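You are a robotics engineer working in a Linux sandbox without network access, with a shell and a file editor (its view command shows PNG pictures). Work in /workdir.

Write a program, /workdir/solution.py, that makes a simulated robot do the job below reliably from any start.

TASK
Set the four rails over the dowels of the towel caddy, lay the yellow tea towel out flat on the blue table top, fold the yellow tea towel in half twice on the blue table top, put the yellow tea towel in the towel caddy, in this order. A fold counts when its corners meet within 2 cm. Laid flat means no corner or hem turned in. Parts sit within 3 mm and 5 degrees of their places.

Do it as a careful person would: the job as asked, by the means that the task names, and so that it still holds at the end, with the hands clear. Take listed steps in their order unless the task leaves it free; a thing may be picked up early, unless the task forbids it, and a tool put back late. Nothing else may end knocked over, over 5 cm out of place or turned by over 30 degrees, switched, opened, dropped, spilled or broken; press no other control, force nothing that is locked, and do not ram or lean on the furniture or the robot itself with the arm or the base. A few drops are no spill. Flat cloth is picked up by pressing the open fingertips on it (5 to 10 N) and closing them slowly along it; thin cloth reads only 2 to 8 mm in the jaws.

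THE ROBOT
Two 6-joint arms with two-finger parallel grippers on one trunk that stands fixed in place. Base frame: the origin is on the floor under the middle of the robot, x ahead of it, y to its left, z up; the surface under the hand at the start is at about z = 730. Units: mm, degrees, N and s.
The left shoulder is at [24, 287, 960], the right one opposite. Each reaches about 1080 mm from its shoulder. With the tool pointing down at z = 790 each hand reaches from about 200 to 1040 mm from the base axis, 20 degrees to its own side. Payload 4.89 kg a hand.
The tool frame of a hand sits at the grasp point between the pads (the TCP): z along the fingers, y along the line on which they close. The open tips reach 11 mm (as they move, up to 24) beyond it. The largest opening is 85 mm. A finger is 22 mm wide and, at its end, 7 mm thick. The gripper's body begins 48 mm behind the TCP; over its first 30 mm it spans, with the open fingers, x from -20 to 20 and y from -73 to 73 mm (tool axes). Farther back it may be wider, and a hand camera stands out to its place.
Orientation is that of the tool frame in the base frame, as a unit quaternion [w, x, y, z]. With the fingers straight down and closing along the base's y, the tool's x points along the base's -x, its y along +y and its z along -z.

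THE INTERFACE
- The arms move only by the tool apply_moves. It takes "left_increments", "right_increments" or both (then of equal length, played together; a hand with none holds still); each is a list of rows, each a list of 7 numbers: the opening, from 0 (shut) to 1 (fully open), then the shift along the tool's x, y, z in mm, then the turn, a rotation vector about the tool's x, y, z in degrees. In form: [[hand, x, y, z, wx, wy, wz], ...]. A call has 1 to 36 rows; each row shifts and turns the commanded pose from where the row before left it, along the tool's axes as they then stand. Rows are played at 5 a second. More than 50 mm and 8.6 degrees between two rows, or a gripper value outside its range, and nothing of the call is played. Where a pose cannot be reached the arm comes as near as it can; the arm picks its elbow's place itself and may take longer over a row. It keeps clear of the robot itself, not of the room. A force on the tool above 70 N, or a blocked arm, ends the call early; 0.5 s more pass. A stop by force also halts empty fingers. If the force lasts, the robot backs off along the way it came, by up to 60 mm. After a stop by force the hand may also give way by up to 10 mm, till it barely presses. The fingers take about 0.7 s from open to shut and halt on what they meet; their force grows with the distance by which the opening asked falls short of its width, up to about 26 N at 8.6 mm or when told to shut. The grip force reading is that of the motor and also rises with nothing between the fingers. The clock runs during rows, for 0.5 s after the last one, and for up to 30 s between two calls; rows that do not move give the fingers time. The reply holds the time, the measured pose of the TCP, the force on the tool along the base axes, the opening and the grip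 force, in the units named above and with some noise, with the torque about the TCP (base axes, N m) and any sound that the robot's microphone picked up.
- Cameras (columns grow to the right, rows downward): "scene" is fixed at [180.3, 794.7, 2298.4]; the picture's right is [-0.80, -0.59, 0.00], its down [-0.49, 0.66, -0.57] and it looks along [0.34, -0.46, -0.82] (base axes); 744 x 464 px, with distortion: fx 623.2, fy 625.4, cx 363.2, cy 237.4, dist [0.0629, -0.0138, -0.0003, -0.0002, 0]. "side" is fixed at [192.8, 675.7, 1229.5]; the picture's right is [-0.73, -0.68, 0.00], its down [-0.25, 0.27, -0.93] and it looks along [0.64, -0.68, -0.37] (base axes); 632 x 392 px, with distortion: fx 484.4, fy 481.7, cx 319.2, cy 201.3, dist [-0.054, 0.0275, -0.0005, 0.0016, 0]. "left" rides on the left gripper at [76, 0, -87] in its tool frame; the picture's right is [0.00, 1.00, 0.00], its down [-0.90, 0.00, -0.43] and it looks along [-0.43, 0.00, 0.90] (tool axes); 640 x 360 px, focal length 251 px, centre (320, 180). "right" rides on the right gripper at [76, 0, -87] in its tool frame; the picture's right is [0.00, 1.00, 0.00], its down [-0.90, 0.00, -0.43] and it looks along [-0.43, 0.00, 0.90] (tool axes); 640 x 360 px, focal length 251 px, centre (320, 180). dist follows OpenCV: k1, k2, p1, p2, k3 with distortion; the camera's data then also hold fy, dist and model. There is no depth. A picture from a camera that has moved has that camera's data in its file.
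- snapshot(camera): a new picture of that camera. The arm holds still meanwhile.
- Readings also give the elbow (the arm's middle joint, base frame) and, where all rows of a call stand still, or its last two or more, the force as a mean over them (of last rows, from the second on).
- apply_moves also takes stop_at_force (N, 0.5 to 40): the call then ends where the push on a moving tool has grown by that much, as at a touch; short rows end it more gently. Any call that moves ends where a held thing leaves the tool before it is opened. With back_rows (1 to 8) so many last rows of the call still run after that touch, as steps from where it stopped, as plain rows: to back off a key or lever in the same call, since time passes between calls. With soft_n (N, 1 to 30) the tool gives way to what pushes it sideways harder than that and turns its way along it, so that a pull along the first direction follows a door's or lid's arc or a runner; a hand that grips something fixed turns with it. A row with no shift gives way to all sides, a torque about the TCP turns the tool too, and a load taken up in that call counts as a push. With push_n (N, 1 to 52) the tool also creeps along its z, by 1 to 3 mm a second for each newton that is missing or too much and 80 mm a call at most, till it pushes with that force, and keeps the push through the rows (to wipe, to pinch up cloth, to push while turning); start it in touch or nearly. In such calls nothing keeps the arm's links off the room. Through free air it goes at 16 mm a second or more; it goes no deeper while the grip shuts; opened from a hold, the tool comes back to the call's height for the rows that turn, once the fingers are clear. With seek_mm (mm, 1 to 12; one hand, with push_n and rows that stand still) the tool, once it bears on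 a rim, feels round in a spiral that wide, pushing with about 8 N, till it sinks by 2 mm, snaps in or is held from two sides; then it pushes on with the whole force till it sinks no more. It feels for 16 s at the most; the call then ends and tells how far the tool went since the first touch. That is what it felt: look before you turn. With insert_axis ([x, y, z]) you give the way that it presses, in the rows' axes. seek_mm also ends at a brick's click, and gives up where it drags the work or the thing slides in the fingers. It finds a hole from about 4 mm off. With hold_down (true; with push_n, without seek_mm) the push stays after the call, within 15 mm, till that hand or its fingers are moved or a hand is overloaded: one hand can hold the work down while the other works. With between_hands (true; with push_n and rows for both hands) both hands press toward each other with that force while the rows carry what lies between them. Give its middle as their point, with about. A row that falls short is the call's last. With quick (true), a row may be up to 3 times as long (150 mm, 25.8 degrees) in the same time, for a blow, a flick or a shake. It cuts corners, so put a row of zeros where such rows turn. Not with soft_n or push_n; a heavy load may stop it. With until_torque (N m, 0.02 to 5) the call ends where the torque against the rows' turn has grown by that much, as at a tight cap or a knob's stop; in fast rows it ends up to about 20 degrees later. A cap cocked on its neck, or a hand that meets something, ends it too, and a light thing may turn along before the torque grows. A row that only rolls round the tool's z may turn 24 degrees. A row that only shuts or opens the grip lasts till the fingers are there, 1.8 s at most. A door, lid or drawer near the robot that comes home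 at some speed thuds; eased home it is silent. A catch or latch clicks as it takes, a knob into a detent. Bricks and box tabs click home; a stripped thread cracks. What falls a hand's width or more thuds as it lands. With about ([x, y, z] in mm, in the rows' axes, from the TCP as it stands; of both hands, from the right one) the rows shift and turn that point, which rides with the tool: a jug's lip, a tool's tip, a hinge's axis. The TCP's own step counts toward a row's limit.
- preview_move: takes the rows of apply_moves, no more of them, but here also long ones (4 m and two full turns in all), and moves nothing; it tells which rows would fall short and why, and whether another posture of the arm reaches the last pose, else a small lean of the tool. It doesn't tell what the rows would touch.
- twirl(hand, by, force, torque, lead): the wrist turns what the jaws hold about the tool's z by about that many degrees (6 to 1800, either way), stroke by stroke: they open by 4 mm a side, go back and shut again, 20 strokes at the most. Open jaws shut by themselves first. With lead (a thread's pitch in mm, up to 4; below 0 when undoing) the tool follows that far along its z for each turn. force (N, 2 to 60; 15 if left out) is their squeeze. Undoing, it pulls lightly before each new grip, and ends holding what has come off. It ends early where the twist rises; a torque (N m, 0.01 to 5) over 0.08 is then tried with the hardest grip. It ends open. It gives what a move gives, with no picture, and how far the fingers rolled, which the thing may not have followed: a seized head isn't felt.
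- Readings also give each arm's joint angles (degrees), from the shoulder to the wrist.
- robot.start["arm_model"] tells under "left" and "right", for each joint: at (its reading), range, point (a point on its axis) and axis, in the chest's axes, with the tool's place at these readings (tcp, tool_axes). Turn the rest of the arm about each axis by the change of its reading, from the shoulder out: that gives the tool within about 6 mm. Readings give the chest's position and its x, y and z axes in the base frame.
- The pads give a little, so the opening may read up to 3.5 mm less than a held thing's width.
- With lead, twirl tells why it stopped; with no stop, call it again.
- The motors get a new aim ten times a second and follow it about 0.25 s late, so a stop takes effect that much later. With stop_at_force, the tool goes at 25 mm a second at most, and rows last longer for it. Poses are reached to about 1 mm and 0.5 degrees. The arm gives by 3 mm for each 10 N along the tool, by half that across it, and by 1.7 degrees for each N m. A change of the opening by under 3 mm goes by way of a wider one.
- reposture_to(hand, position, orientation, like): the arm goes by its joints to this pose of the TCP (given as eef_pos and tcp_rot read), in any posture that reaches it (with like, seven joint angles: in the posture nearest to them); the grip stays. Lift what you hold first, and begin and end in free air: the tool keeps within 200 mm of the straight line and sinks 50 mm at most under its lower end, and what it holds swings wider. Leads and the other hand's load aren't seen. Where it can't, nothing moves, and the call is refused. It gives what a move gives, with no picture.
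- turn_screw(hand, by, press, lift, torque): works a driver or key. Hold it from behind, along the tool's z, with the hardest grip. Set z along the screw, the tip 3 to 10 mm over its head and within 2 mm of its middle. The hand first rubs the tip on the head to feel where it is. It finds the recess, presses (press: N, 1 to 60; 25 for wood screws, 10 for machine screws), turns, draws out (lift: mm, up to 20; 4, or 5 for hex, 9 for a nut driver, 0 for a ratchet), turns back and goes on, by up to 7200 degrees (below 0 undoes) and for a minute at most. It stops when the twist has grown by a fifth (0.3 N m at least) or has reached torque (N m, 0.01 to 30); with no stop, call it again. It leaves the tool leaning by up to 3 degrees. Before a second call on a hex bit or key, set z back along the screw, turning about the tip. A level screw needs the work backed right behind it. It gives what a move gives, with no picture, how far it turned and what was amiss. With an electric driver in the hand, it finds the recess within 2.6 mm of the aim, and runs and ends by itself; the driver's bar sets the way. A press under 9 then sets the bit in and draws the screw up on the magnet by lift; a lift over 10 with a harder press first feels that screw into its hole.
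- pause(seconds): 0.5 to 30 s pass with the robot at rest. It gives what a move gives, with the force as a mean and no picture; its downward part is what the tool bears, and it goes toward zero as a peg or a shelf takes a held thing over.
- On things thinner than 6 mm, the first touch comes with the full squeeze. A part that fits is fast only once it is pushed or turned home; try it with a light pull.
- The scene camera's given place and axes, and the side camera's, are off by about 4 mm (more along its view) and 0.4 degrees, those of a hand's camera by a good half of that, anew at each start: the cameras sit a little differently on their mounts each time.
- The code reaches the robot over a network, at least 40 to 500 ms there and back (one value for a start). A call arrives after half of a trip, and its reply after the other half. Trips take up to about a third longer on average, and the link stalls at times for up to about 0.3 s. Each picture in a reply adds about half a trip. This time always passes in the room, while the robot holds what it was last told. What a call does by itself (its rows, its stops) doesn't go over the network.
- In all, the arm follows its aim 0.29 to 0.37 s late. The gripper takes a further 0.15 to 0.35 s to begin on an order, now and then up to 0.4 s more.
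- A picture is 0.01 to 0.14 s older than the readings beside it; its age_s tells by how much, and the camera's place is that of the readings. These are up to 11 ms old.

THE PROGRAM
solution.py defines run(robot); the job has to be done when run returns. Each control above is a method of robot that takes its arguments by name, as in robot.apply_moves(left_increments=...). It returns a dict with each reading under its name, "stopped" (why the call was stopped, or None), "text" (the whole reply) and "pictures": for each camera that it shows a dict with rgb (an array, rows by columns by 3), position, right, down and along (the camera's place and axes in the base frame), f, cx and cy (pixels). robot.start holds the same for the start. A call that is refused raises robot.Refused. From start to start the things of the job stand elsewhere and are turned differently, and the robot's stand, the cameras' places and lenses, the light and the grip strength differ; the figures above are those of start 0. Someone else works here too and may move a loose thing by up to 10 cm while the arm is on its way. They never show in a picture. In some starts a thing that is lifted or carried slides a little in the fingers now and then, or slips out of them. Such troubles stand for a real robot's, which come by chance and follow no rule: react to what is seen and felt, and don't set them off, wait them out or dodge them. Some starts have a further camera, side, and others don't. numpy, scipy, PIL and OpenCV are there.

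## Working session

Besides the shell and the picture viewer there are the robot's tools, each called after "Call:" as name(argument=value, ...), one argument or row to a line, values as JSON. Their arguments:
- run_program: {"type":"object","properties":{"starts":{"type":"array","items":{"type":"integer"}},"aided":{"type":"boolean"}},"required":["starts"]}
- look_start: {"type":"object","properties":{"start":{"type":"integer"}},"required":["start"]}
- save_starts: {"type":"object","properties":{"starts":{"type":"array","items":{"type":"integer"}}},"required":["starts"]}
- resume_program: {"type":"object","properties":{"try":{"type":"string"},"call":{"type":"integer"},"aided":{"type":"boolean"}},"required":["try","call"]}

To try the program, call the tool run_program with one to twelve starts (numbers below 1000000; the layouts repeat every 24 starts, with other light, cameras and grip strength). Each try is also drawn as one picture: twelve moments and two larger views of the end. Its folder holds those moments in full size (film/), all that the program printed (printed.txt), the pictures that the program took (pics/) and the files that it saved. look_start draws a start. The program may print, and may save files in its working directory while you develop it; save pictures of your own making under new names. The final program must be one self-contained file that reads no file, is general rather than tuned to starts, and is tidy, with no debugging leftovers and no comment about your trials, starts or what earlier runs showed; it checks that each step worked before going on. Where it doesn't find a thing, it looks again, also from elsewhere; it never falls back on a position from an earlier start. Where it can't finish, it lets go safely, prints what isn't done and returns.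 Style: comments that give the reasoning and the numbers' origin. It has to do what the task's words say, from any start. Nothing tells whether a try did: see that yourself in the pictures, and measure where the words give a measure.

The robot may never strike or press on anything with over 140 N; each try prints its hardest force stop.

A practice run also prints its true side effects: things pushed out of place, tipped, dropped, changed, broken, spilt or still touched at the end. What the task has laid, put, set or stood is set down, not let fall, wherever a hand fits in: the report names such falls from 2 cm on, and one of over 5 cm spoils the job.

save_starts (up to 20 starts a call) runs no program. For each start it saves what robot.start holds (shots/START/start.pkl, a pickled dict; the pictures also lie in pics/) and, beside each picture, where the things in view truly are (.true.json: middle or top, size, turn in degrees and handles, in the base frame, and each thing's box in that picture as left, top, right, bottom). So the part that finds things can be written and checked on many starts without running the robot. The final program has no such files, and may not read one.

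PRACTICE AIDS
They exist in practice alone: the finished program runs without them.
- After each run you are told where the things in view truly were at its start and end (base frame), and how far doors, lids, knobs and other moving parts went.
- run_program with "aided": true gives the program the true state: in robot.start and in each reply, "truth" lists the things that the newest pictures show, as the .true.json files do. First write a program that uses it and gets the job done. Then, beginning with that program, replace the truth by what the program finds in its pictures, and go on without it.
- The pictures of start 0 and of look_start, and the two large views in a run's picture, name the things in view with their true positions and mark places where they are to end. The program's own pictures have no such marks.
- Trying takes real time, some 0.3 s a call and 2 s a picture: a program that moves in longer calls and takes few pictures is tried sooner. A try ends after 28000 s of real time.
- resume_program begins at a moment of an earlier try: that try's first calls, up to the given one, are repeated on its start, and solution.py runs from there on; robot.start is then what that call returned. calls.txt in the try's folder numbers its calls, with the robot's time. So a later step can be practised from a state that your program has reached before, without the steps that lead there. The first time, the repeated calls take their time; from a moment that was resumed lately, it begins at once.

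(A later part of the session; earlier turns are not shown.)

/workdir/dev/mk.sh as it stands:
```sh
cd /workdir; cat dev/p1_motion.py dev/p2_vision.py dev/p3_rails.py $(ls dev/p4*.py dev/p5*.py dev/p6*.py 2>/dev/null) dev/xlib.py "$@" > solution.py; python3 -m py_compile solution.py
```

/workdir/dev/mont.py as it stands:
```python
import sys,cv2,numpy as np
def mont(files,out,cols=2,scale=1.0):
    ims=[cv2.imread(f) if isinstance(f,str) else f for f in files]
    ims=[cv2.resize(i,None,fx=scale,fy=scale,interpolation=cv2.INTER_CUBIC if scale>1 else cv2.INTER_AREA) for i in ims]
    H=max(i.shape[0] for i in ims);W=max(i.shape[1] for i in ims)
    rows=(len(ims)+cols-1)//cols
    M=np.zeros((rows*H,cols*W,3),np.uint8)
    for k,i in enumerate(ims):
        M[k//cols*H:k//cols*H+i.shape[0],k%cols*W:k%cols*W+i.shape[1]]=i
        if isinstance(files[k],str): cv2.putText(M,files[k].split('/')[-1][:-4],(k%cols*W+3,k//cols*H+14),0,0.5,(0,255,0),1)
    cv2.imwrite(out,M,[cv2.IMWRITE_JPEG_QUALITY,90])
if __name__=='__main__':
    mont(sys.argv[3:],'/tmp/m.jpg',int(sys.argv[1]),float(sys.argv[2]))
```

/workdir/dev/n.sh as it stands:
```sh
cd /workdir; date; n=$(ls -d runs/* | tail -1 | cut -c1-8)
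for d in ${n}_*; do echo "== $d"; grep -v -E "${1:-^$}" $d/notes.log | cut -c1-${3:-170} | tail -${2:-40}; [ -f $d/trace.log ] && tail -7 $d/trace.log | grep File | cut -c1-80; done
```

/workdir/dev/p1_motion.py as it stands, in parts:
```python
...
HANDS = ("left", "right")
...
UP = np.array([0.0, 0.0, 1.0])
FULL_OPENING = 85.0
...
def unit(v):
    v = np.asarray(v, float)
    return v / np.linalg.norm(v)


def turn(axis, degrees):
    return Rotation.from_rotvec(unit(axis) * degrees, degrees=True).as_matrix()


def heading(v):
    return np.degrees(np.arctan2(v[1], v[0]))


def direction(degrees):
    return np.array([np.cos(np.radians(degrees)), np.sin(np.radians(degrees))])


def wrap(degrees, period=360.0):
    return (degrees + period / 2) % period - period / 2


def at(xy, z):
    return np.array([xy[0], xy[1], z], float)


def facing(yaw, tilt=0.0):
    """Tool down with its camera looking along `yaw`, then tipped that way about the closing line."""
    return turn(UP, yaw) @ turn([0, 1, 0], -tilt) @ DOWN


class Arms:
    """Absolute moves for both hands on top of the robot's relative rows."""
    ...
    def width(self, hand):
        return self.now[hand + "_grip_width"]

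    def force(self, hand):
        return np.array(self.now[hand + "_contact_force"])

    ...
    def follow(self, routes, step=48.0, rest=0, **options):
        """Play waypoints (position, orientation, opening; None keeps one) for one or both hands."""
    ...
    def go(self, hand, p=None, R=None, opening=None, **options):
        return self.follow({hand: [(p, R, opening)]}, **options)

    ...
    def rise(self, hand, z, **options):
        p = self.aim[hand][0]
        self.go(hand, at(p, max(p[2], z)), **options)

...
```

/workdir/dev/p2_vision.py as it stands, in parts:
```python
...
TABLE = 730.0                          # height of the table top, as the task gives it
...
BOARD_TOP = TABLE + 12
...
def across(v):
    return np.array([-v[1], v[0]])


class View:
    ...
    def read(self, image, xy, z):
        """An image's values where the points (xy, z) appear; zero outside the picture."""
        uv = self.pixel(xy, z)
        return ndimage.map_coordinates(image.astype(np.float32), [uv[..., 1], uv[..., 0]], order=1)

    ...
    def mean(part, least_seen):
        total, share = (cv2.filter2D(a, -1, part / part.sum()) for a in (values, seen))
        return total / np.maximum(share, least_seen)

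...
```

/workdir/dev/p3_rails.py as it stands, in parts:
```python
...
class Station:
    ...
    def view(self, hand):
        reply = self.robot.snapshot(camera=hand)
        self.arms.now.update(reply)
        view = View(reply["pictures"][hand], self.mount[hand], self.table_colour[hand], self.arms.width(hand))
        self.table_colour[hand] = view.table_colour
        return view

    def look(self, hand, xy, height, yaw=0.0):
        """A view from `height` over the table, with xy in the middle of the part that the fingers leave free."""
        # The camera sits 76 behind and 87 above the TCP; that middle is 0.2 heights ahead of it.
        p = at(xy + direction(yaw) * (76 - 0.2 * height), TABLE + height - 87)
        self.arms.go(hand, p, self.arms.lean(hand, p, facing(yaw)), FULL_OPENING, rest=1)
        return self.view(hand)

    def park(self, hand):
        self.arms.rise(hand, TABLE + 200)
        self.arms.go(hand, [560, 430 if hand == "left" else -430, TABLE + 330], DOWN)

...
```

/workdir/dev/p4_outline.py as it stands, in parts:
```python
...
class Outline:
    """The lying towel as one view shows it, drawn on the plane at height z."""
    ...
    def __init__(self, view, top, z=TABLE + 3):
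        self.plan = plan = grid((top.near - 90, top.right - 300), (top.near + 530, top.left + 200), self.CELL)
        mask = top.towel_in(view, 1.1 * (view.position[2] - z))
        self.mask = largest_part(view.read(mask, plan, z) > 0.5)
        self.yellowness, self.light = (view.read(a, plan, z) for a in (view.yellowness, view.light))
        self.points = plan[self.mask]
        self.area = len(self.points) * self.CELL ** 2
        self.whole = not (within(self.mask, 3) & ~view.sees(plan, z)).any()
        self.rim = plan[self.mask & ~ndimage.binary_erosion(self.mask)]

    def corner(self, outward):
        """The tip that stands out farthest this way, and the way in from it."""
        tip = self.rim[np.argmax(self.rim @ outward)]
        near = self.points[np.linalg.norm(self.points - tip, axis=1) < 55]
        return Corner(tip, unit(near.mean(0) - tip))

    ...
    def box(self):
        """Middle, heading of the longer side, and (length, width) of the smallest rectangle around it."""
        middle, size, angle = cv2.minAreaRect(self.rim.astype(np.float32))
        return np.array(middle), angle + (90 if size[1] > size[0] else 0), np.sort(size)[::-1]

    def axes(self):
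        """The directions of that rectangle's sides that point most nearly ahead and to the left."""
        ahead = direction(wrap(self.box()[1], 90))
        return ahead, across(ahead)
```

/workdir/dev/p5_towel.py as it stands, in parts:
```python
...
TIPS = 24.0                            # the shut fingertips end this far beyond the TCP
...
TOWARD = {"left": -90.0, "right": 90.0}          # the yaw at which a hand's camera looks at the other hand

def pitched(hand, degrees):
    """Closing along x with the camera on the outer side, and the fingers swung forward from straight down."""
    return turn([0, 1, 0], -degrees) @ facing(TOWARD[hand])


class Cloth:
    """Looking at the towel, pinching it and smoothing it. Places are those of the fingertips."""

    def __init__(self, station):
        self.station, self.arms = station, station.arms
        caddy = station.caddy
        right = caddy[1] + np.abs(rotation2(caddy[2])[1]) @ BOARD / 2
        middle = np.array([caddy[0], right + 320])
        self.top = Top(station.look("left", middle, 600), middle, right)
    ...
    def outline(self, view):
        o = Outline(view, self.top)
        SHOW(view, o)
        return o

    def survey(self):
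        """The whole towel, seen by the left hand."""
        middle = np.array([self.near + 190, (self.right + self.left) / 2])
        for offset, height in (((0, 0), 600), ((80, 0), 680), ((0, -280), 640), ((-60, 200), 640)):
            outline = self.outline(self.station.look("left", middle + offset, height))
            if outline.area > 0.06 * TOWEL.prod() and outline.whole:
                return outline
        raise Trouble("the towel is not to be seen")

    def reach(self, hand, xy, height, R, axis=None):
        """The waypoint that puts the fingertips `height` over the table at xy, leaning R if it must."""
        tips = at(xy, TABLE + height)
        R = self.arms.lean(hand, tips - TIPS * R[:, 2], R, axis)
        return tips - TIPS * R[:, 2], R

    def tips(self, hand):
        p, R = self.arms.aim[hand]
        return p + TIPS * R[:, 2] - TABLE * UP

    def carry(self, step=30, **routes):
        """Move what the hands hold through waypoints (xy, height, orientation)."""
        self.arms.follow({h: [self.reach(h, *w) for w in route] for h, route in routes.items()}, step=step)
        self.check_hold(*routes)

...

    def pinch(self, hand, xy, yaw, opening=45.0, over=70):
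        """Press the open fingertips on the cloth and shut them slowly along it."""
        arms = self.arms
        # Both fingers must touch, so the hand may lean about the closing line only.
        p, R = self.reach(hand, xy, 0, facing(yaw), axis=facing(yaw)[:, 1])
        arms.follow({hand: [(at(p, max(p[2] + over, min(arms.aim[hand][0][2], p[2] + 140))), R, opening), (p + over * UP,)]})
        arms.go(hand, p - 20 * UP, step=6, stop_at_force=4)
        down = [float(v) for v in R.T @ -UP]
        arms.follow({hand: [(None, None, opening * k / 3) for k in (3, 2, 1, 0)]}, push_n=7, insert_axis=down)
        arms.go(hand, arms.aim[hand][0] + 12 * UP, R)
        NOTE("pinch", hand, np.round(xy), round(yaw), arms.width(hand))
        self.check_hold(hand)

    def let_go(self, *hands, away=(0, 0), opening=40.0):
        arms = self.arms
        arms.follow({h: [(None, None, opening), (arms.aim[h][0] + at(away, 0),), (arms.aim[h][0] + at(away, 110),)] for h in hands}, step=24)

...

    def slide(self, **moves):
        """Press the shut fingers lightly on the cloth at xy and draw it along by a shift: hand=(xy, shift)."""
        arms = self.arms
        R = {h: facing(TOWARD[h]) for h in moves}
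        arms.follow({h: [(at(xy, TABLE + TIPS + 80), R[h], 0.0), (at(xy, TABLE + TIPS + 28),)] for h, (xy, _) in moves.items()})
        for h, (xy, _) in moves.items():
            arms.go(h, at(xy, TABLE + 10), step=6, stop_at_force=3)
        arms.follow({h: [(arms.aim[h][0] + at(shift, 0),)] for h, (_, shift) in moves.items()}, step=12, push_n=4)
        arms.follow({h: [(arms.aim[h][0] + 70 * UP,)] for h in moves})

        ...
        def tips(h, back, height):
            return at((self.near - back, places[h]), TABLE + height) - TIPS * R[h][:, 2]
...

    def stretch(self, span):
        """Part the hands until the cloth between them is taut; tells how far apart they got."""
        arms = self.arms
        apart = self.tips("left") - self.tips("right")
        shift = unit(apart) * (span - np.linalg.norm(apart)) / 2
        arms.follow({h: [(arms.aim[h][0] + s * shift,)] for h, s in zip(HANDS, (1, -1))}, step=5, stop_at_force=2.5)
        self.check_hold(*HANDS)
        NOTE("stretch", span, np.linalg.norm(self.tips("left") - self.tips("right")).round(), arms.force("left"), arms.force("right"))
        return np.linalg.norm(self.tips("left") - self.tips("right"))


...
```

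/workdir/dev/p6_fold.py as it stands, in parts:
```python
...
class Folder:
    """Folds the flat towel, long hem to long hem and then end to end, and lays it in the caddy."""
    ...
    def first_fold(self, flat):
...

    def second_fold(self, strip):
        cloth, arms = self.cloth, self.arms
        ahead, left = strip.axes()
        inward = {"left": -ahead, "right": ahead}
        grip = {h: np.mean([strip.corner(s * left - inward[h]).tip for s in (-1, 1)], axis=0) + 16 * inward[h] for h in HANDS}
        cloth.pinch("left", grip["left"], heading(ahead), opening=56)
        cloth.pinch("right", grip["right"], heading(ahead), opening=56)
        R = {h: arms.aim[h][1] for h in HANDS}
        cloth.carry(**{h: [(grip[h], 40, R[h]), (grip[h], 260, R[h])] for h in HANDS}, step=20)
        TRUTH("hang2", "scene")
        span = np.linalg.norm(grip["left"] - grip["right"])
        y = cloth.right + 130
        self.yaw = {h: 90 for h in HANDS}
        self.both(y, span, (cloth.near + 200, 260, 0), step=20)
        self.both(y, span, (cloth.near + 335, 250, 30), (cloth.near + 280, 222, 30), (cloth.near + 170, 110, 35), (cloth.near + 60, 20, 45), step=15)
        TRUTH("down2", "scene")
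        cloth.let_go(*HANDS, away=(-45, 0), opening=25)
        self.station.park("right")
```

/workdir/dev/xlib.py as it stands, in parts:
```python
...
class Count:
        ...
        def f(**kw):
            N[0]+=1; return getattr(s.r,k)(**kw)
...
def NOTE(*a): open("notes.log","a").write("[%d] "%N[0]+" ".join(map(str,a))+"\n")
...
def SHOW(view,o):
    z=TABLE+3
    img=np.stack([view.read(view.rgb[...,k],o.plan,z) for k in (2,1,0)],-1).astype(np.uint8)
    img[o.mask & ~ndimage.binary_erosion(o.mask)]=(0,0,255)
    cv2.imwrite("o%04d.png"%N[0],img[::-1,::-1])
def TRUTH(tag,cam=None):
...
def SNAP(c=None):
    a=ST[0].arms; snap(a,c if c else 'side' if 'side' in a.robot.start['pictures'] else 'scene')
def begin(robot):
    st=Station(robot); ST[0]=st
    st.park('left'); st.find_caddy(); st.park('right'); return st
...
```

Call:
resume_program(
  try="runs/027_start4",
  call=99,
  aided=true,
)

```text
start 4: the program ran to its end; ended at 270 s after 32 calls; force stops 0; side effects: tc towel is still touched; picture: runs/034_start4/film.png
truly, at the start (base frame, mm): caddy rail middle [730.0, -300.0, 750.0], turned -1.0 degrees; caddy rail middle [717.0, -342.0, 750.0], turned -2.0 degrees; caddy rail middle [775.0, -382.0, 750.0], turned 0.0 degrees; caddy rail middle [799.0, -450.0, 750.0], turned 9.0 degrees; yellow tea towel middle [811.0, 307.0, 754.0], its own corners [[887.0, 383.0, 731.0], [885.0, 245.0, 731.0], [824.0, 245.0, 803.0], [783.0, 405.0, 731.0]], 22% lying open; blue table top top [860.0, 10.0, 730.0], turned -90.0 degrees; towel caddy top [785.0, -125.0, 742.0], turned -90.0 degrees; towel caddy middle [785.0, -125.0, 743.0], turned -90.0 degrees
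truly, at the end (base frame, mm): caddy rail middle [730.0, -300.0, 750.0], turned -1.0 degrees; caddy rail middle [717.0, -342.0, 750.0], turned -2.0 degrees; caddy rail middle [775.0, -382.0, 750.0], turned 0.0 degrees; caddy rail middle [799.0, -450.0, 750.0], turned 9.0 degrees; yellow tea towel middle [708.0, 285.0, 733.0], its own corners [[650.0, 526.0, 733.0], [634.0, 52.0, 732.0], [640.0, 47.0, 731.0], [645.0, 522.0, 733.0]], 47% lying open; blue table top top [860.0, 10.0, 730.0], turned -90.0 degrees; towel caddy top [785.0, -125.0, 742.0], turned -90.0 degrees; towel caddy middle [785.0, -125.0, 743.0], turned -90.0 degrees
CRASH Trouble('right hand out of reach, approached as far as the arm can: row 14 (row 14: the arm would meet the other arm; short by 4.0 mm and 0.0 degrees) 32
```

```bash
cd /workdir && sh dev/n.sh "spot|fit" 60; d=$(ls -d runs/* | tail -1); python3 dev/mont.py 3 0.7 $(ls $d/pics/*.png | tail -6)
```

```text
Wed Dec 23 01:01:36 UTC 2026
== runs/034_start4
[8] near 584.0883067956862
[10] TRUE flat [[590,535,731],[601,42,731],[957,53,731],[945,546,731]] 1.0 736.0 [355, 493, 356, 493]
[10] flat box [772. 297.] 91.2 [496. 354.] fill 0.977
[14] pinch left [767. 523.] -89 2.4
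[18] pinch right [778.  69.] 91 2.7
[20] TRUE hang [[772,547,755],[768,54,749],[773,50,748],[794,544,759]] 0.13 927.0 [23, 493, 6, 495]
[22] TRUE down [[622,540,733],[614,44,732],[619,39,731],[623,537,732]] 0.48 760.0 [3, 496, 7, 498]
[27] TRUE fold1 [[628,541,733],[612,45,732],[617,40,731],[624,537,732]] 0.51 748.0 [6, 496, 7, 497]
[27] fold1 box [699. 294.] 89.8 [494. 186.] fill 0.935
[31] pinch left [772. 290.] 0 3.1
  File "solution.py", line 914, in pinch
  File "solution.py", line 132, in follow
```

View /tmp/m.jpg

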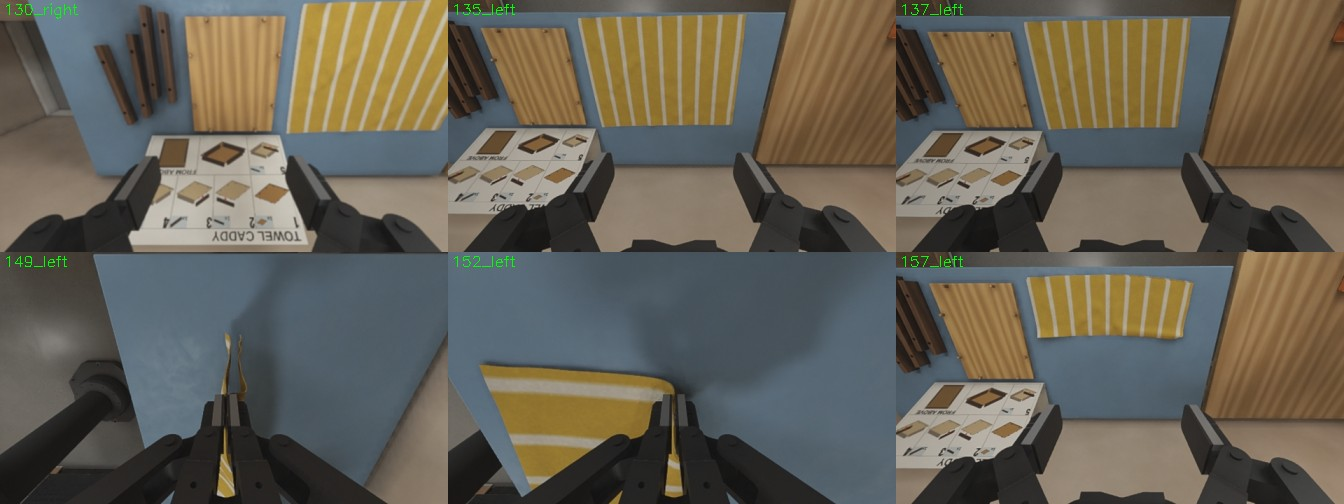

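```bash
cd /workdir && python3 - <<'E'
p='/workdir/dev/p6_fold.py'; s=open(p).read()
i=s.index("    def second_fold")
s=s[:i]+'''    def second_fold(self, strip):
        cloth, arms = self.cloth, self.arms
        ahead, left = strip.axes()
        ends = [strip.corner(s * ahead - left).tip for s in (-1, 1)]
        grip = ends[0] + 75 * unit(ends[1] - ends[0]) + 18 * left
        R = facing(heading(ahead))
        cloth.pinch("left", grip, heading(ahead), opening=55)
        cloth.carry(left=[(grip, 30, R), (grip + 20 * left, 120, R), (grip + 40 * left, 205, R)], step=25)
        lying = cloth.outline(self.station.view("left"))
        ends = [lying.corner(s * ahead + 2 * left).tip for s in (-1, 1)]
        goal = ends[0] + 75 * unit(ends[1] - ends[0]) - 40 * left
        NOTE("goal", goal.round()); TRUTH("arc2")
        rolled = turn(at(ahead, 0), -55) @ R
        cloth.carry(left=[(goal - 120 * left, 145, rolled), (goal - 40 * left, 70, rolled)], step=25)
        cloth.carry(left=[(goal, 40, rolled), (goal, 26, rolled)], step=15)
        TRUTH("down2", "left")
        arms.go("left", opening=34)
        TRUTH("open2", "left")
        cloth.let_go("left", away=60 * left, opening=34)

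    def swing(self, packet):
        cloth, arms = self.cloth, self.arms
        middle, angle, _ = packet.box()
        by = -(angle % 180)
        R = facing(45)
        arms.follow({"left": [(at(middle, TABLE + 110), R, FULL_OPENING), (at(middle, TABLE + 50),)]})
        arms.go("left", at(middle, TABLE), step=6, stop_at_force=3)
        z, y = arms.aim["left"][0][2], cloth.right + 170
        way = ((cloth.near + 165, middle[1], 0.15), (cloth.near + 165, y, 1), (cloth.near + 145, y, 1))
        arms.follow({"left": [((x, y, z), facing(45 + share * by)) for x, y, share in way]}, step=14, push_n=4)
        arms.rise("left", TABLE + 120)

    def stow(self, packet):
        cloth, arms, caddy = self.cloth, self.arms, self.station.caddy
        ahead, left = packet.axes()
        inward = {"left": -left, "right": left}
        grip = {h: packet.corner(-ahead - inward[h]).tip + 24 * inward[h] + 14 * ahead for h in HANDS}
        for h in HANDS:
            cloth.pinch(h, grip[h], heading(inward[h]), opening=48, tilt=18)
        span = np.linalg.norm(grip["left"] - grip["right"])
        def both(*way, step=20):
            cloth.carry(**{h: [(xy + s * span / 2 * direction(yaw + 90), z, facing(yaw + TOWARD[h], 18)) for xy, yaw, z in way]
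                           for h, s in zip(HANDS, (1, -1))}, step=step)
        middle = (grip["left"] + grip["right"]) / 2
        both((middle, heading(ahead), 50), (middle + 50 * ahead, heading(ahead), 290))
        TRUTH("lifted", "left"); SNAP("right")
        along = direction(caddy[2])
        both(*[(caddy[:2] + s * along, caddy[2], z) for s, z in ((-120, 290), (-180, 290), (-180, 235), (-110, 200), (20, 100))])
        TRUTH("down", "left")
        both((caddy[:2] + 92 * along, caddy[2], 36), step=12)
        TRUTH("down", "left")
        cloth.let_go(*HANDS, away=15 * along, opening=30)
'''
open(p,'w').write(s)
p='/workdir/dev/p5_towel.py'; s=open(p).read()
s=s.replace("opening=45.0, over=70):","opening=45.0, tilt=0.0, over=70):").replace("p, R = self.reach(hand, xy, 0, facing(yaw), axis=facing(yaw)[:, 1])","p, R = self.reach(hand, xy, 0, facing(yaw, tilt), axis=facing(yaw)[:, 1])")
open(p,'w').write(s)
E
cat > dev/ex21.py <<'E'
def rep(c,tag,o=None):
    o=o or c.survey(); TRUTH(tag); m,ang,size=o.box(); NOTE(tag,'box',m.round(),round(ang,1),size.round(),'fill',round(o.area/size.prod(),3)); return o
def main(robot):
    st=begin(robot); c=Cloth(st); f=Folder(c); NOTE('near',c.near)
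    o=rep(c,'flat')
    f.first_fold(o); o=rep(c,'fold1')
    f.second_fold(o); o=rep(c,'fold2')
    f.swing(o); o=rep(c,'swung')
    f.stow(o); st.park('left')
    v=st.look('right',st.caddy[:2],450); o=Outline(v,c.top,BOARD_TOP+6); SHOW(v,o); rep(c,'caddy',o)
E
sh dev/mk.sh dev/ex21.py; tail -2 runs/034_start4/calls.txt
```

```text
130 266.2 s apply_moves
131 269.6 s apply_moves
```

Call:
resume_program(
  try="runs/027_start4",
  call=99,
  aided=true,
)

```text
start 4: the program ran to its end; ended at 354 s after 67 calls; force stops 0; side effects: none; picture: runs/035_start4/film.png
truly, at the start (base frame, mm): caddy rail middle [730.0, -300.0, 750.0], turned -1.0 degrees; caddy rail middle [717.0, -342.0, 750.0], turned -2.0 degrees; caddy rail middle [775.0, -382.0, 750.0], turned 0.0 degrees; caddy rail middle [799.0, -450.0, 750.0], turned 9.0 degrees; yellow tea towel middle [811.0, 307.0, 754.0], its own corners [[887.0, 383.0, 731.0], [885.0, 245.0, 731.0], [824.0, 245.0, 803.0], [783.0, 405.0, 731.0]], 22% lying open; blue table top top [860.0, 10.0, 730.0], turned -90.0 degrees; towel caddy top [785.0, -125.0, 742.0], turned -90.0 degrees; towel caddy middle [785.0, -125.0, 743.0], turned -90.0 degrees
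truly, at the end (base frame, mm): caddy rail middle [730.0, -300.0, 750.0], turned -1.0 degrees; caddy rail middle [717.0, -342.0, 750.0], turned -2.0 degrees; caddy rail middle [775.0, -382.0, 750.0], turned 0.0 degrees; caddy rail middle [799.0, -450.0, 750.0], turned 9.0 degrees; yellow tea towel middle [819.0, -146.0, 756.0], its own corners [[697.0, -124.0, 748.0], [702.0, -139.0, 743.0], [762.0, -94.0, 743.0], [676.0, -156.0, 743.0]], 22% lying open; blue table top top [860.0, 10.0, 730.0], turned -90.0 degrees; towel caddy top [785.0, -125.0, 742.0], turned -90.0 degrees; towel caddy middle [785.0, -125.0, 743.0], turned -90.0 degrees; caddy leaflet middle [1044.0, -180.0, 870.0], turned -90.0 degrees
```

```bash
cd /workdir && sh dev/n.sh "spot|fit" 60; d=$(ls -d runs/* | tail -1); python3 dev/mont.py 3 0.7 $(ls $d/pics/*.png | tail -12)
```

```text
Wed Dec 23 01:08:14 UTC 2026
== runs/035_start4
[8] near 586.0398995429364
[10] TRUE flat [[590,535,731],[601,42,731],[957,53,731],[945,546,731]] 1.0 736.0 [355, 493, 356, 493]
[10] flat box [771. 297.] 91.1 [496. 353.] fill 0.979
[14] pinch left [765. 524.] -89 3.0
[18] pinch right [778.  69.] 91 2.2
[20] TRUE hang [[767,540,750],[770,48,750],[772,47,749],[772,540,751]] 0.11 928.0 [5, 492, 2, 493]
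[22] TRUE down [[614,531,733],[615,36,732],[618,34,731],[616,532,732]] 0.48 760.0 [2, 495, 4, 498]
[27] TRUE fold1 [[614,531,733],[614,37,732],[617,34,731],[616,532,732]] 0.5 742.0 [2, 494, 4, 498]
[27] fold1 box [696. 288.] 90.4 [495. 188.] fill 0.929
[31] pinch left [694.  62.] 0 6.4
[33] goal [685. 411.]
[33] TRUE arc2 [[602,448,733],[644,59,942],[647,55,932],[604,450,732]] 0.37 950.0 [3, 444, 11, 445]
[36] TRUE down2 [[602,448,733],[635,393,793],[639,381,786],[604,450,732]] 0.25 793.0 [3, 88, 14, 94]
[38] TRUE open2 [[602,448,732],[625,476,732],[613,453,742],[604,450,731]] 0.25 775.0 [3, 36, 28, 15]
[41] TRUE fold2 [[602,448,732],[611,477,731],[611,453,741],[604,450,731]] 0.26 775.0 [3, 30, 26, 13]
[41] fold2 box [684. 346.] 88.0 [266. 184.] fill 0.896
[47] TRUE swung [[831,254,732],[861,246,731],[837,245,740],[832,252,731]] 0.26 771.0 [2, 31, 26, 12]
[47] swung box [726. 171.] 180.0 [258. 182.] fill 0.893
[51] pinch left [611. 225.] -90 2.3
[55] pinch right [645. 108.] 90 5.7
[57] TRUE lifted [[725,176,822],[722,165,797],[738,185,826],[710,162,808]] 0.07 1058.0 [25, 27, 39, 40]
[60] TRUE down [[663,-112,747],[665,-127,743],[750,-99,743],[635,-136,743]] 0.15 871.0 [37, 16, 89, 121]
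[62] TRUE down [[699,-125,747],[705,-140,743],[762,-94,743],[679,-158,743]] 0.18 807.0 [39, 17, 73, 105]
[67] TRUE caddy [[697,-124,748],[702,-139,743],[762,-94,743],[676,-156,743]] 0.22 790.0 [39, 17, 75, 106]
[67] caddy box [ 804. -151.] 21.5 [239. 175.] fill 0.803
```

View /tmp/m.jpg

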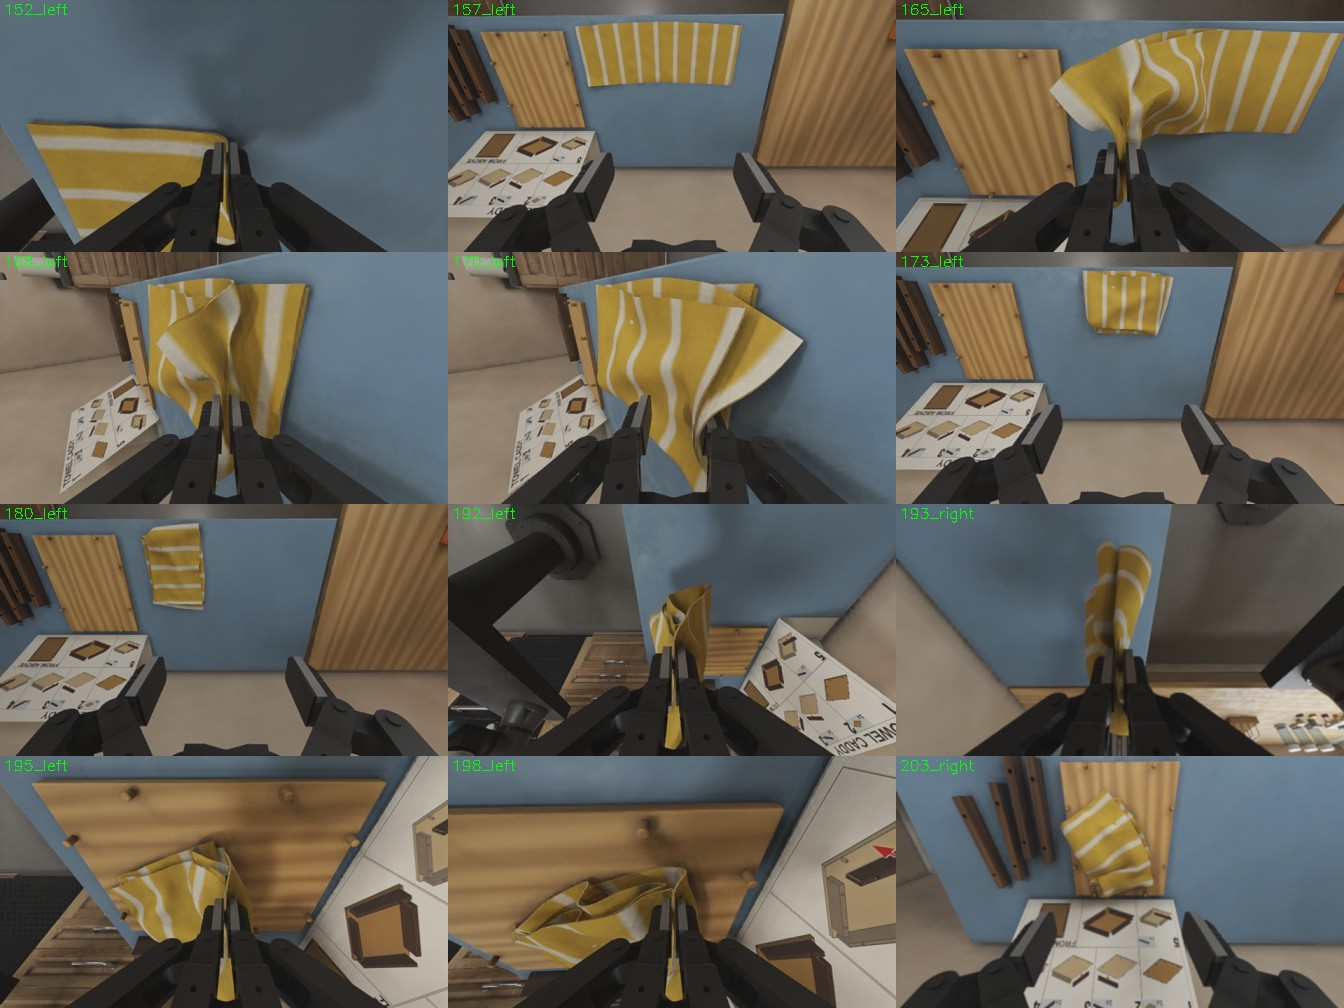

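```bash
cd /workdir && cat > dev/ex22.py <<'E'
def main(robot):
    a=Arms(robot)
    a.follow({'left':[([600,430,950],facing(-90))],'right':[([600,-300,950],facing(90))]})
    for h,ys in (('left',(130,230,330,430,520,620)),('right',(-50,50,150,250))):
        for y in ys:
            out=[]
            for splay in (0,18):
                ok=[]
                for pitch in (50,60,70,80):
                    R=turn([0,1,0],-pitch)@facing(TOWARD[h],splay)
                    p=np.array([583,y,732])-24*R[:,2]
                    rows,_=a.rows({h:[(p-45*R[:,2]+30*UP,R),(p-45*R[:,2],),(p,)]},48)
                    t=robot.preview_move(**{h+'_increments':rows[h]})['text']
                    ok.append('%d:%s'%(pitch,'body' if 'body' in t else 'joint' if 'joint' in t else 'arm' if 'other arm' in t else 'ok'))
                out.append(' '.join(ok))
            NOTE(h,y,' | '.join(out))
    NOTE(t[:300])
E
sh dev/mk.sh dev/ex22.py
```

```text
(no output)
```

Call:
resume_program(
  try="runs/027_start4",
  call=99,
  aided=true,
)

```text
start 4: the program ran to its end; ended at 198 s after 81 calls; force stops 0; side effects: none; picture: runs/036_start4/film.png
truly, at the start (base frame, mm): caddy rail middle [730.0, -300.0, 750.0], turned -1.0 degrees; caddy rail middle [717.0, -342.0, 750.0], turned -2.0 degrees; caddy rail middle [775.0, -382.0, 750.0], turned 0.0 degrees; caddy rail middle [799.0, -450.0, 750.0], turned 9.0 degrees; yellow tea towel middle [811.0, 307.0, 754.0], its own corners [[887.0, 383.0, 731.0], [885.0, 245.0, 731.0], [824.0, 245.0, 803.0], [783.0, 405.0, 731.0]], 22% lying open; blue table top top [860.0, 10.0, 730.0], turned -90.0 degrees; towel caddy top [785.0, -125.0, 742.0], turned -90.0 degrees; towel caddy middle [785.0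, -125.0, 743.0], turned -90.0 degrees
truly, at the end (base frame, mm): caddy rail middle [730.0, -300.0, 750.0], turned -1.0 degrees; caddy rail middle [717.0, -342.0, 750.0], turned -2.0 degrees; caddy rail middle [775.0, -382.0, 750.0], turned 0.0 degrees; caddy rail middle [799.0, -450.0, 750.0], turned 9.0 degrees; yellow tea towel middle [772.0, 293.0, 731.0], its own corners [[590.0, 535.0, 731.0], [601.0, 42.0, 731.0], [957.0, 53.0, 731.0], [945.0, 546.0, 731.0]], 100% lying open; blue table top top [860.0, 10.0, 730.0], turned -90.0 degrees; towel caddy top [785.0, -125.0, 742.0], turned -90.0 degrees; towel caddy middle [785.0, -125.0, 743.0], turned -90.0 degrees
```

```bash
cd /workdir && sh dev/n.sh "spot|fit" 60
```

```text
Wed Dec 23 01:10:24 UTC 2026
== runs/036_start4
[9] left 130 50:ok 60:ok 70:ok 80:ok | 50:ok 60:ok 70:joint 80:joint
[17] left 230 50:ok 60:ok 70:joint 80:joint | 50:ok 60:ok 70:joint 80:joint
[25] left 330 50:ok 60:ok 70:joint 80:joint | 50:ok 60:body 70:body 80:body
[33] left 430 50:ok 60:body 70:body 80:body | 50:ok 60:body 70:body 80:body
[41] left 520 50:ok 60:body 70:body 80:body | 50:ok 60:body 70:body 80:body
[49] left 620 50:ok 60:body 70:body 80:body | 50:ok 60:ok 70:ok 80:joint
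[57] right -50 50:ok 60:ok 70:ok 80:ok | 50:ok 60:ok 70:ok 80:joint
[65] right 50 50:ok 60:ok 70:ok 80:ok | 50:ok 60:ok 70:ok 80:ok
[73] right 150 50:ok 60:ok 70:ok 80:ok | 50:ok 60:ok 70:ok 80:ok
[81] right 250 50:ok 60:ok 70:ok 80:ok | 50:ok 60:ok 70:ok 80:ok
[81] every row is in reach
```

```bash
cd /workdir && python3 - <<'E'
p='/workdir/dev/p5_towel.py'; s=open(p).read()
i=s.index("    def slide("); j=s.index("    def stretch(")
s=s[:i]+'''    def draw(self, opening=0.0, **paths):
        """Press the fingertips lightly on the cloth and draw it along a path of (xy, yaw)."""
        arms = self.arms

        def route(hand, steps, height):
            return [self.reach(hand, xy, height, facing(yaw)) for xy, yaw in paths[hand][steps]]

        arms.follow({h: [(*route(h, np.s_[:1], 100)[0], opening)] + route(h, np.s_[:1], 30) for h in paths})
        for h in paths:
            arms.follow({h: route(h, np.s_[:1], -25)}, step=6, stop_at_force=3)
        arms.follow({h: route(h, np.s_[1:], self.tips(h)[2]) for h in paths}, step=14, push_n=4)
        arms.follow({h: route(h, np.s_[-1:], 90) for h in paths})

    def take_overhang(self, y, splay):
        """Grip what sticks out over the table's edge at y[hand], one finger above and one below, so that it stays flat."""
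        arms = self.arms
        R = {h: pitched(h, 50, splay) for h in HANDS}
        grip = {h: at((self.near - 1, y[h]), TABLE + 4) - TIPS * R[h][:, 2] for h in HANDS}
        arms.follow({h: [(grip[h] - 45 * R[h][:, 2] + 70 * UP, R[h], 56), (grip[h] - 45 * R[h][:, 2],), (grip[h] - 12 * R[h][:, 2],)] for h in HANDS})
        arms.follow({h: [(grip[h],)] for h in HANDS}, step=6)
        SNAP("left"); SNAP("right")
        arms.follow({h: [(None, None, 0)] for h in HANDS})
        NOTE("overhang", [arms.width(h) for h in HANDS], [arms.force(h) for h in HANDS])

'''+s[j:]
i=s.index("def pitched("); j=s.index("class Cloth:")
s=s[:i]+'''def pitched(hand, degrees, splay=0.0):
    """Closing along x with the camera on the outer side, the wrist swung outward and the fingers forward."""
    return turn([0, 1, 0], -degrees) @ facing(TOWARD[hand], splay)


'''+s[j:]
open(p,'w').write(s)
p='/workdir/dev/p6_fold.py'; s=open(p).read()
i=s.index("    def second_fold")
s=s[:i]+'''    def swing_strip(self, strip):
        cloth = self.cloth
        middle, angle, _ = strip.box()
        angle %= 180
        goal = np.array([cloth.near + 275, cloth.right + 185])
        shares = np.linspace(0, 1, 7)
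        cloth.draw(**{h: [(middle + k * (goal - middle) + arm * direction((1 - k) * angle), -k * angle) for k in shares]
                      for h, arm in (("left", 130), ("right", -190))})
        self.station.park("right")

    def to_edge(self, outline):
        """Draw a folded towel until its near end sticks out over the table's edge; tells where to grip that."""
        cloth = self.cloth
        ahead, left = outline.axes()
        ends = np.array([outline.corner(s * left - 2 * ahead).tip for s in (1, -1)])
        middle, half = ends.mean(0), np.linalg.norm(ends[0] - ends[1]) / 2
        yaw = heading(ends[0] - ends[1]) - 90
        NOTE("end", ends.round(), round(yaw, 1))
        cloth.draw(opening=FULL_OPENING, left=[(middle + 60 * direction(yaw), yaw), (np.array([cloth.near - 25 + 60, middle[1]]), 0)])
        TRUTH("edge", "left")
        return {"left": middle[1] + half - 18, "right": middle[1] - half + 18}

    def second_fold(self, strip):
        cloth, arms = self.cloth, self.arms
        y = self.to_edge(strip)
        cloth.take_overhang(y, 18)
        way = ((0, 30, 50), (-50, 130, 35), (-60, 215, 20), (30, 240, 0))
        cloth.carry(**{h: [((cloth.near + x, y[h]), z, pitched(h, a, 18)) for x, z, a in way] for h in HANDS}, step=25)
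        ends = {h: cloth.outline(self.station.view(h)).corner(direction(a)).tip for h, a in zip(HANDS, (30, -30))}
        left = unit(ends["left"] - ends["right"])
        ahead = -across(left)
        NOTE("far", ends); TRUTH("arc2")
        goal = {"left": ends["left"] - 18 * left - 20 * ahead}
        goal["right"] = goal["left"] - (y["left"] - y["right"]) * left
        R = {h: turn(UP, heading(ahead)) @ pitched(h, 0, 18) for h in HANDS}
        for way in (((110, 180), (30, 80)), ((0, 14),)):
            arms.follow({h: [cloth.reach(h, goal[h] - s * ahead, z, R[h], axis=R[h][:, 1]) for s, z in way] for h in HANDS}, step=20)
        TRUTH("down2", "left")
        cloth.let_go(*HANDS, away=18 * ahead, opening=24)
        self.station.park("right")

    def swing_packet(self, packet):
        cloth = self.cloth
        middle, angle, _ = packet.box()
        by = 180 - wrap(angle, 180)
        turning = np.array([cloth.near + 165, cloth.right + 185])
        cloth.draw(opening=FULL_OPENING, left=[(middle, -90), (turning, -80), (turning, by - 90), (turning - [15, 40], by - 90)])

    def stow(self, packet):
        cloth, arms, caddy = self.cloth, self.arms, self.station.caddy
        y = self.to_edge(packet)
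        cloth.take_overhang(y, 18)
        span, middle = y["left"] - y["right"], (y["left"] + y["right"]) / 2

        def both(*way, step=20):
            cloth.carry(**{h: [(xy + s * span / 2 * direction(yaw + 90), z, turn(UP, yaw) @ pitched(h, a, 18)) for xy, yaw, z, a in way]
                           for h, s in zip(HANDS, (1, -1))}, step=step)
        both(((cloth.near, middle), 0, 30, 50), ((cloth.near + 60, middle), 0, 300, 0))
        TRUTH("lifted", "left"); SNAP("right")
        along = direction(caddy[2])
        both(*[(caddy[:2] + s * along, caddy[2], z, 0) for s, z in ((-140, 300), (-180, 300), (-180, 240), (-110, 205), (20, 105))])
        TRUTH("down", "left")
        both((caddy[:2] + 102 * along, caddy[2], 28, 0), step=12)
        TRUTH("down", "left")
        cloth.let_go(*HANDS, away=10 * along, opening=22)
'''
open(p,'w').write(s)
E
cat > dev/ex21.py <<'E'
def rep(c,tag,o=None):
    o=o or c.survey(); TRUTH(tag); m,ang,size=o.box(); NOTE(tag,'box',m.round(),round(ang,1),size.round(),'fill',round(o.area/size.prod(),3)); return o
def main(robot):
    st=begin(robot); c=Cloth(st); f=Folder(c); NOTE('near',c.near)
    o=rep(c,'fold1')
    f.swing_strip(o); o=rep(c,'strip')
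    f.second_fold(o); o=rep(c,'fold2')
    f.swing_packet(o); o=rep(c,'swung')
    f.stow(o); st.park('left')
    v=st.look('right',st.caddy[:2],450); o=Outline(v,c.top,BOARD_TOP+6); SHOW(v,o); rep(c,'caddy',o)
E
sh dev/mk.sh dev/ex21.py; sed -n 124,128p runs/035_start4/calls.txt
```

```text
124 250.9 s apply_moves
125 254.0 s apply_moves
126 254.1 s snapshot
127 257.7 s apply_moves
128 261.6 s apply_moves
```

Call:
resume_program(
  try="runs/035_start4",
  call=126,
  aided=true,
)

```text
start 4: the program ran to its end; ended at 304 s after 25 calls; force stops 0; side effects: none; picture: runs/037_start4/film.png
truly, at the start (base frame, mm): caddy rail middle [730.0, -300.0, 750.0], turned -1.0 degrees; caddy rail middle [717.0, -342.0, 750.0], turned -2.0 degrees; caddy rail middle [775.0, -382.0, 750.0], turned 0.0 degrees; caddy rail middle [799.0, -450.0, 750.0], turned 9.0 degrees; yellow tea towel middle [811.0, 307.0, 754.0], its own corners [[887.0, 383.0, 731.0], [885.0, 245.0, 731.0], [824.0, 245.0, 803.0], [783.0, 405.0, 731.0]], 22% lying open; blue table top top [860.0, 10.0, 730.0], turned -90.0 degrees; towel caddy top [785.0, -125.0, 742.0], turned -90.0 degrees; towel caddy middle [785.0, -125.0, 743.0], turned -90.0 degrees
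truly, at the end (base frame, mm): caddy rail middle [730.0, -300.0, 750.0], turned -1.0 degrees; caddy rail middle [717.0, -342.0, 750.0], turned -2.0 degrees; caddy rail middle [775.0, -382.0, 750.0], turned 0.0 degrees; caddy rail middle [799.0, -450.0, 750.0], turned 9.0 degrees; yellow tea towel middle [856.0, 187.0, 731.0], its own corners [[1102.0, 269.0, 733.0], [611.0, 272.0, 732.0], [608.0, 269.0, 731.0], [1103.0, 268.0, 732.0]], 52% lying open; blue table top top [860.0, 10.0, 730.0], turned -90.0 degrees; towel caddy top [785.0, -125.0, 742.0], turned -90.0 degrees
CRASH Trouble('the towel is not to be seen') 25
```

```bash
cd /workdir && sh dev/n.sh "spot|fit" 60; d=$(ls -d runs/* | tail -1); python3 dev/mont.py 4 0.55 $(ls $d/pics/*.png | tail -20)
```

```text
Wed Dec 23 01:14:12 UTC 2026
== runs/037_start4
[8] near 584.263195671272
[10] TRUE fold1 [[614,531,733],[614,37,732],[617,34,731],[616,532,732]] 0.5 742.0 [2, 494, 4, 498]
[10] fold1 box [697. 287.] 90.4 [489. 186.] fill 0.927
  File "solution.py", line 1293, in rep
  File "solution.py", line 887, in survey
```

View /tmp/m.jpg

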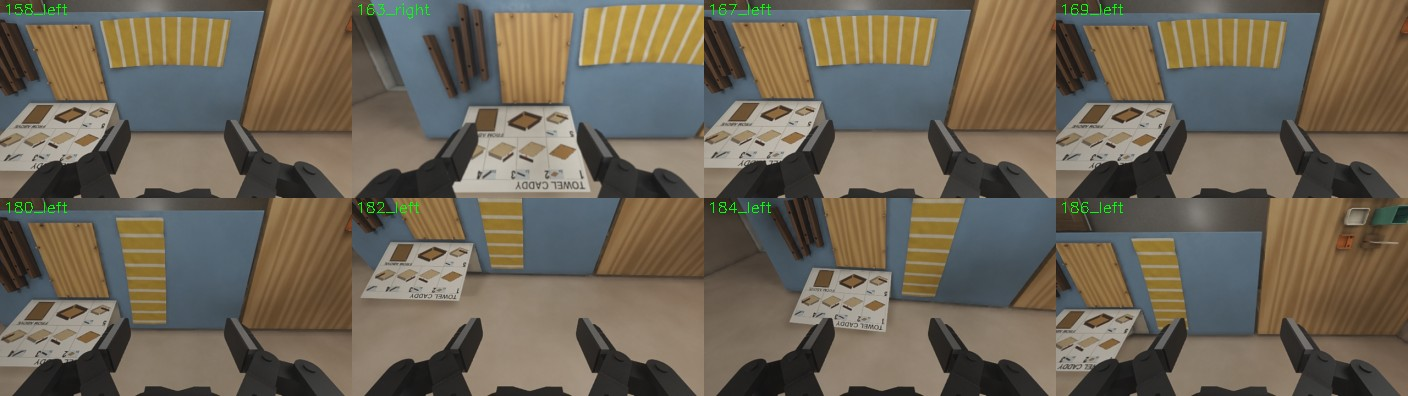

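```bash
cd /workdir && python3 - <<'E'
p='/workdir/dev/p5_towel.py'; s=open(p).read()
s=s.replace('''        for offset, height in (((0, 0), 600), ((80, 0), 680), ((0, -280), 640), ((-60, 200), 640)):
            outline = self.outline(self.station.look("left", middle + offset, height))''','''        for offset, height, yaw in (((0, 0), 600, 0), ((0, -120), 560, -90), ((0, 120), 600, -90), ((0, -280), 600, 0)):
            outline = self.outline(self.station.look("left", middle + offset, height, yaw))''')
open(p,'w').write(s)
E
sed -i 's/top.near + 530/top.near + 560/' dev/p4_outline.py; sh dev/mk.sh dev/ex21.py
```

```text
(no output)
```

Call:
resume_program(
  try="runs/035_start4",
  call=126,
  aided=true,
)

```text
start 4: the program ran to its end; ended at 331 s after 39 calls; force stops 0; side effects: none; picture: runs/038_start4/film.png
truly, at the start (base frame, mm): caddy rail middle [730.0, -300.0, 750.0], turned -1.0 degrees; caddy rail middle [717.0, -342.0, 750.0], turned -2.0 degrees; caddy rail middle [775.0, -382.0, 750.0], turned 0.0 degrees; caddy rail middle [799.0, -450.0, 750.0], turned 9.0 degrees; yellow tea towel middle [811.0, 307.0, 754.0], its own corners [[887.0, 383.0, 731.0], [885.0, 245.0, 731.0], [824.0, 245.0, 803.0], [783.0, 405.0, 731.0]], 22% lying open; blue table top top [860.0, 10.0, 730.0], turned -90.0 degrees; towel caddy top [785.0, -125.0, 742.0], turned -90.0 degrees; towel caddy middle [785.0, -125.0, 743.0], turned -90.0 degrees
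truly, at the end (base frame, mm): caddy rail middle [730.0, -300.0, 750.0], turned -1.0 degrees; caddy rail middle [717.0, -342.0, 750.0], turned -2.0 degrees; caddy rail middle [775.0, -382.0, 750.0], turned 0.0 degrees; caddy rail middle [799.0, -450.0, 750.0], turned 9.0 degrees; yellow tea towel middle [777.0, 198.0, 733.0], its own corners [[879.0, 283.0, 732.0], [911.0, 277.0, 741.0], [891.0, 279.0, 749.0], [881.0, 282.0, 731.0]], 27% lying open; blue table top top [860.0, 10.0, 730.0], turned -90.0 degrees; towel caddy top [785.0, -125.0, 742.0], turned -90.0 degrees; towel caddy middle [785.0, -125.0, 743.0], turned -90.0 degrees; caddy leaflet middle [1044.0, -180.0, 870.0], turned -90.0 degrees
CRASH Trouble('right hand out of reach, approached as far as the arm can: row 2 (row 2: joint 3 at its end (1 is at the shoulder); short by 10.0 mm and 0.0  39
```

```bash
cd /workdir && sh dev/n.sh "spot|fit" 60; d=$(ls -d runs/* | tail -1); python3 dev/mont.py 4 0.55 $(ls $d/pics/*.png | tail -20)
```

```text
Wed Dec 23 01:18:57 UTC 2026
== runs/038_start4
[8] near 586.226339257061
[10] TRUE fold1 [[614,531,733],[614,37,732],[617,34,731],[616,532,732]] 0.5 742.0 [2, 494, 4, 498]
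[10] fold1 box [696. 287.] 90.4 [489. 187.] fill 0.929
[21] TRUE strip [[1103,268,733],[612,270,732],[609,267,731],[1104,266,732]] 0.52 739.0 [2, 491, 4, 495]
[21] strip box [849. 185.] 0.5 [469. 181.] fill 0.954
[21] end [[615. 264.]
 [616.  93.]] 0.5
[26] TRUE edge [[1053,270,733],[561,271,722],[564,268,713],[1054,268,732]] 0.52 739.0 [2, 492, 10, 490]
[31] overhang [4.7, 4.6] [array([-5.8, -1.3,  5. ]), array([-0.3,  0.5,  2. ])]
[34] far {'left': array([877.22633926, 272.64732341]), 'right': array([884.72633926, 103.14732341])}
[34] TRUE arc2 [[875,277,733],[615,268,972],[614,268,958],[876,276,732]] 0.28 986.0 [2, 353, 14, 346]
[37] TRUE down2 [[879,283,732],[857,273,747],[857,275,735],[881,281,731]] 0.24 762.0 [3, 28, 12, 25]
  File "solution.py", line 140, in go
  File "solution.py", line 132, in follow
```

View /tmp/m.jpg

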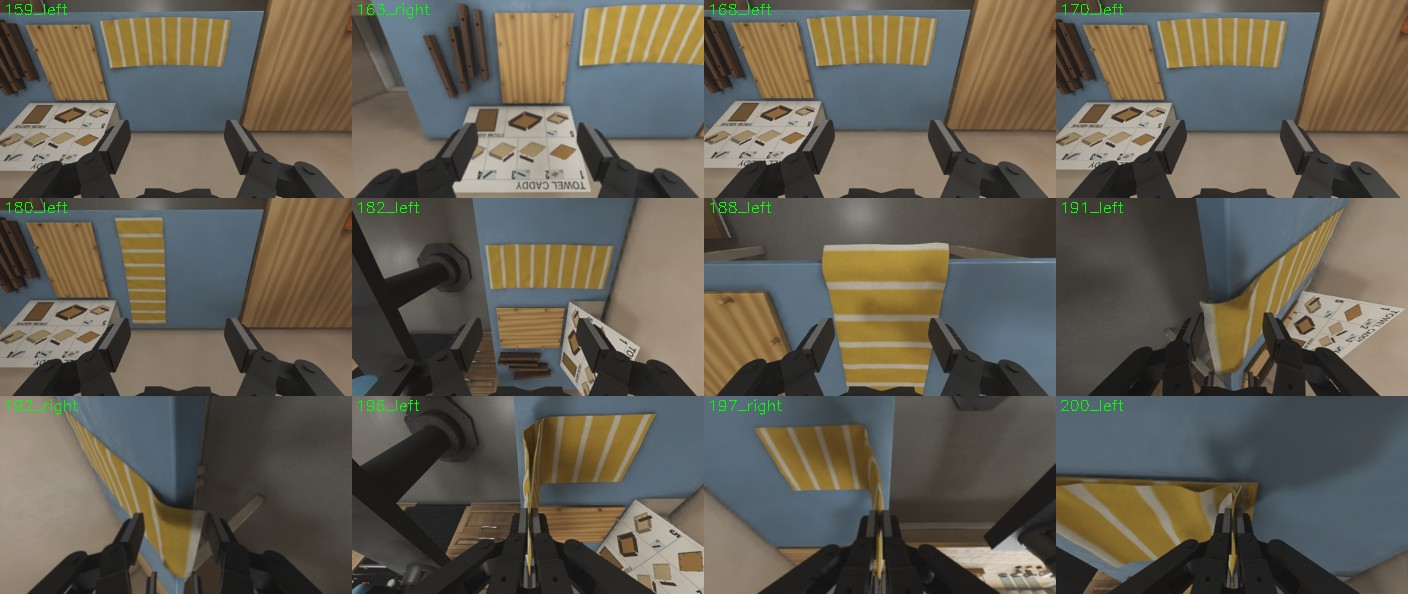

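```bash
cd /workdir && d=runs/038_start4; grep -n "" $d/moves.log | sed -n '/ 2[6-9] *$/p;/ 3[0-3] *$/p' | cut -c1-170; python3 - <<'P'
import cv2,sys
sys.path.insert(0,'dev'); from mont import mont
ims=[cv2.imread('runs/038_start4/pics/%s.png'%n)[110:360,170:470] for n in ('191_left','192_right','196_left','200_left')]
mont(ims,'/tmp/m.jpg',2,2.0)
P
```

```text
24:left [559.  256.8 756. ] [559.7, 255.6, 756.5] [-0.4, -0.5, 0.7] 56.4 0.0 312.1 27 
25:right [559.   99.5 756. ] [557.0, 100.3, 753.3] [-1.0, -0.1, -0.2] 56.6 0.1 312.1 27 
26:left [567.7 253.1 748.7] [568.4, 252.3, 748.3] [0.5, 0.2, 0.0] 56.4 0.1 313.6 28 
27:right [567.7 103.2 748.7] [565.6, 101.8, 745.4] [0.8, 0.2, 0.1] 56.6 0.1 313.6 28 
28:left [567.7 253.1 748.7] [566.2, 252.5, 749.4] [-5.8, -1.3, 5.0] 4.7 25.7 315.5 31 
29:right [567.7 103.2 748.7] [564.8, 102.0, 746.9] [-0.3, 0.5, 2.0] 4.6 25.5 315.5 31 
30:left [616.2 253.1 992.8] [615.7, 253.1, 992.4] [0.6, 0.1, -0.5] 2.9 25.7 320.3 32 
31:right [616.2 103.2 992.8] [615.5, 98.4, 989.6] [0.1, 1.0, 0.1] 4.6 25.1 320.3 32 
```

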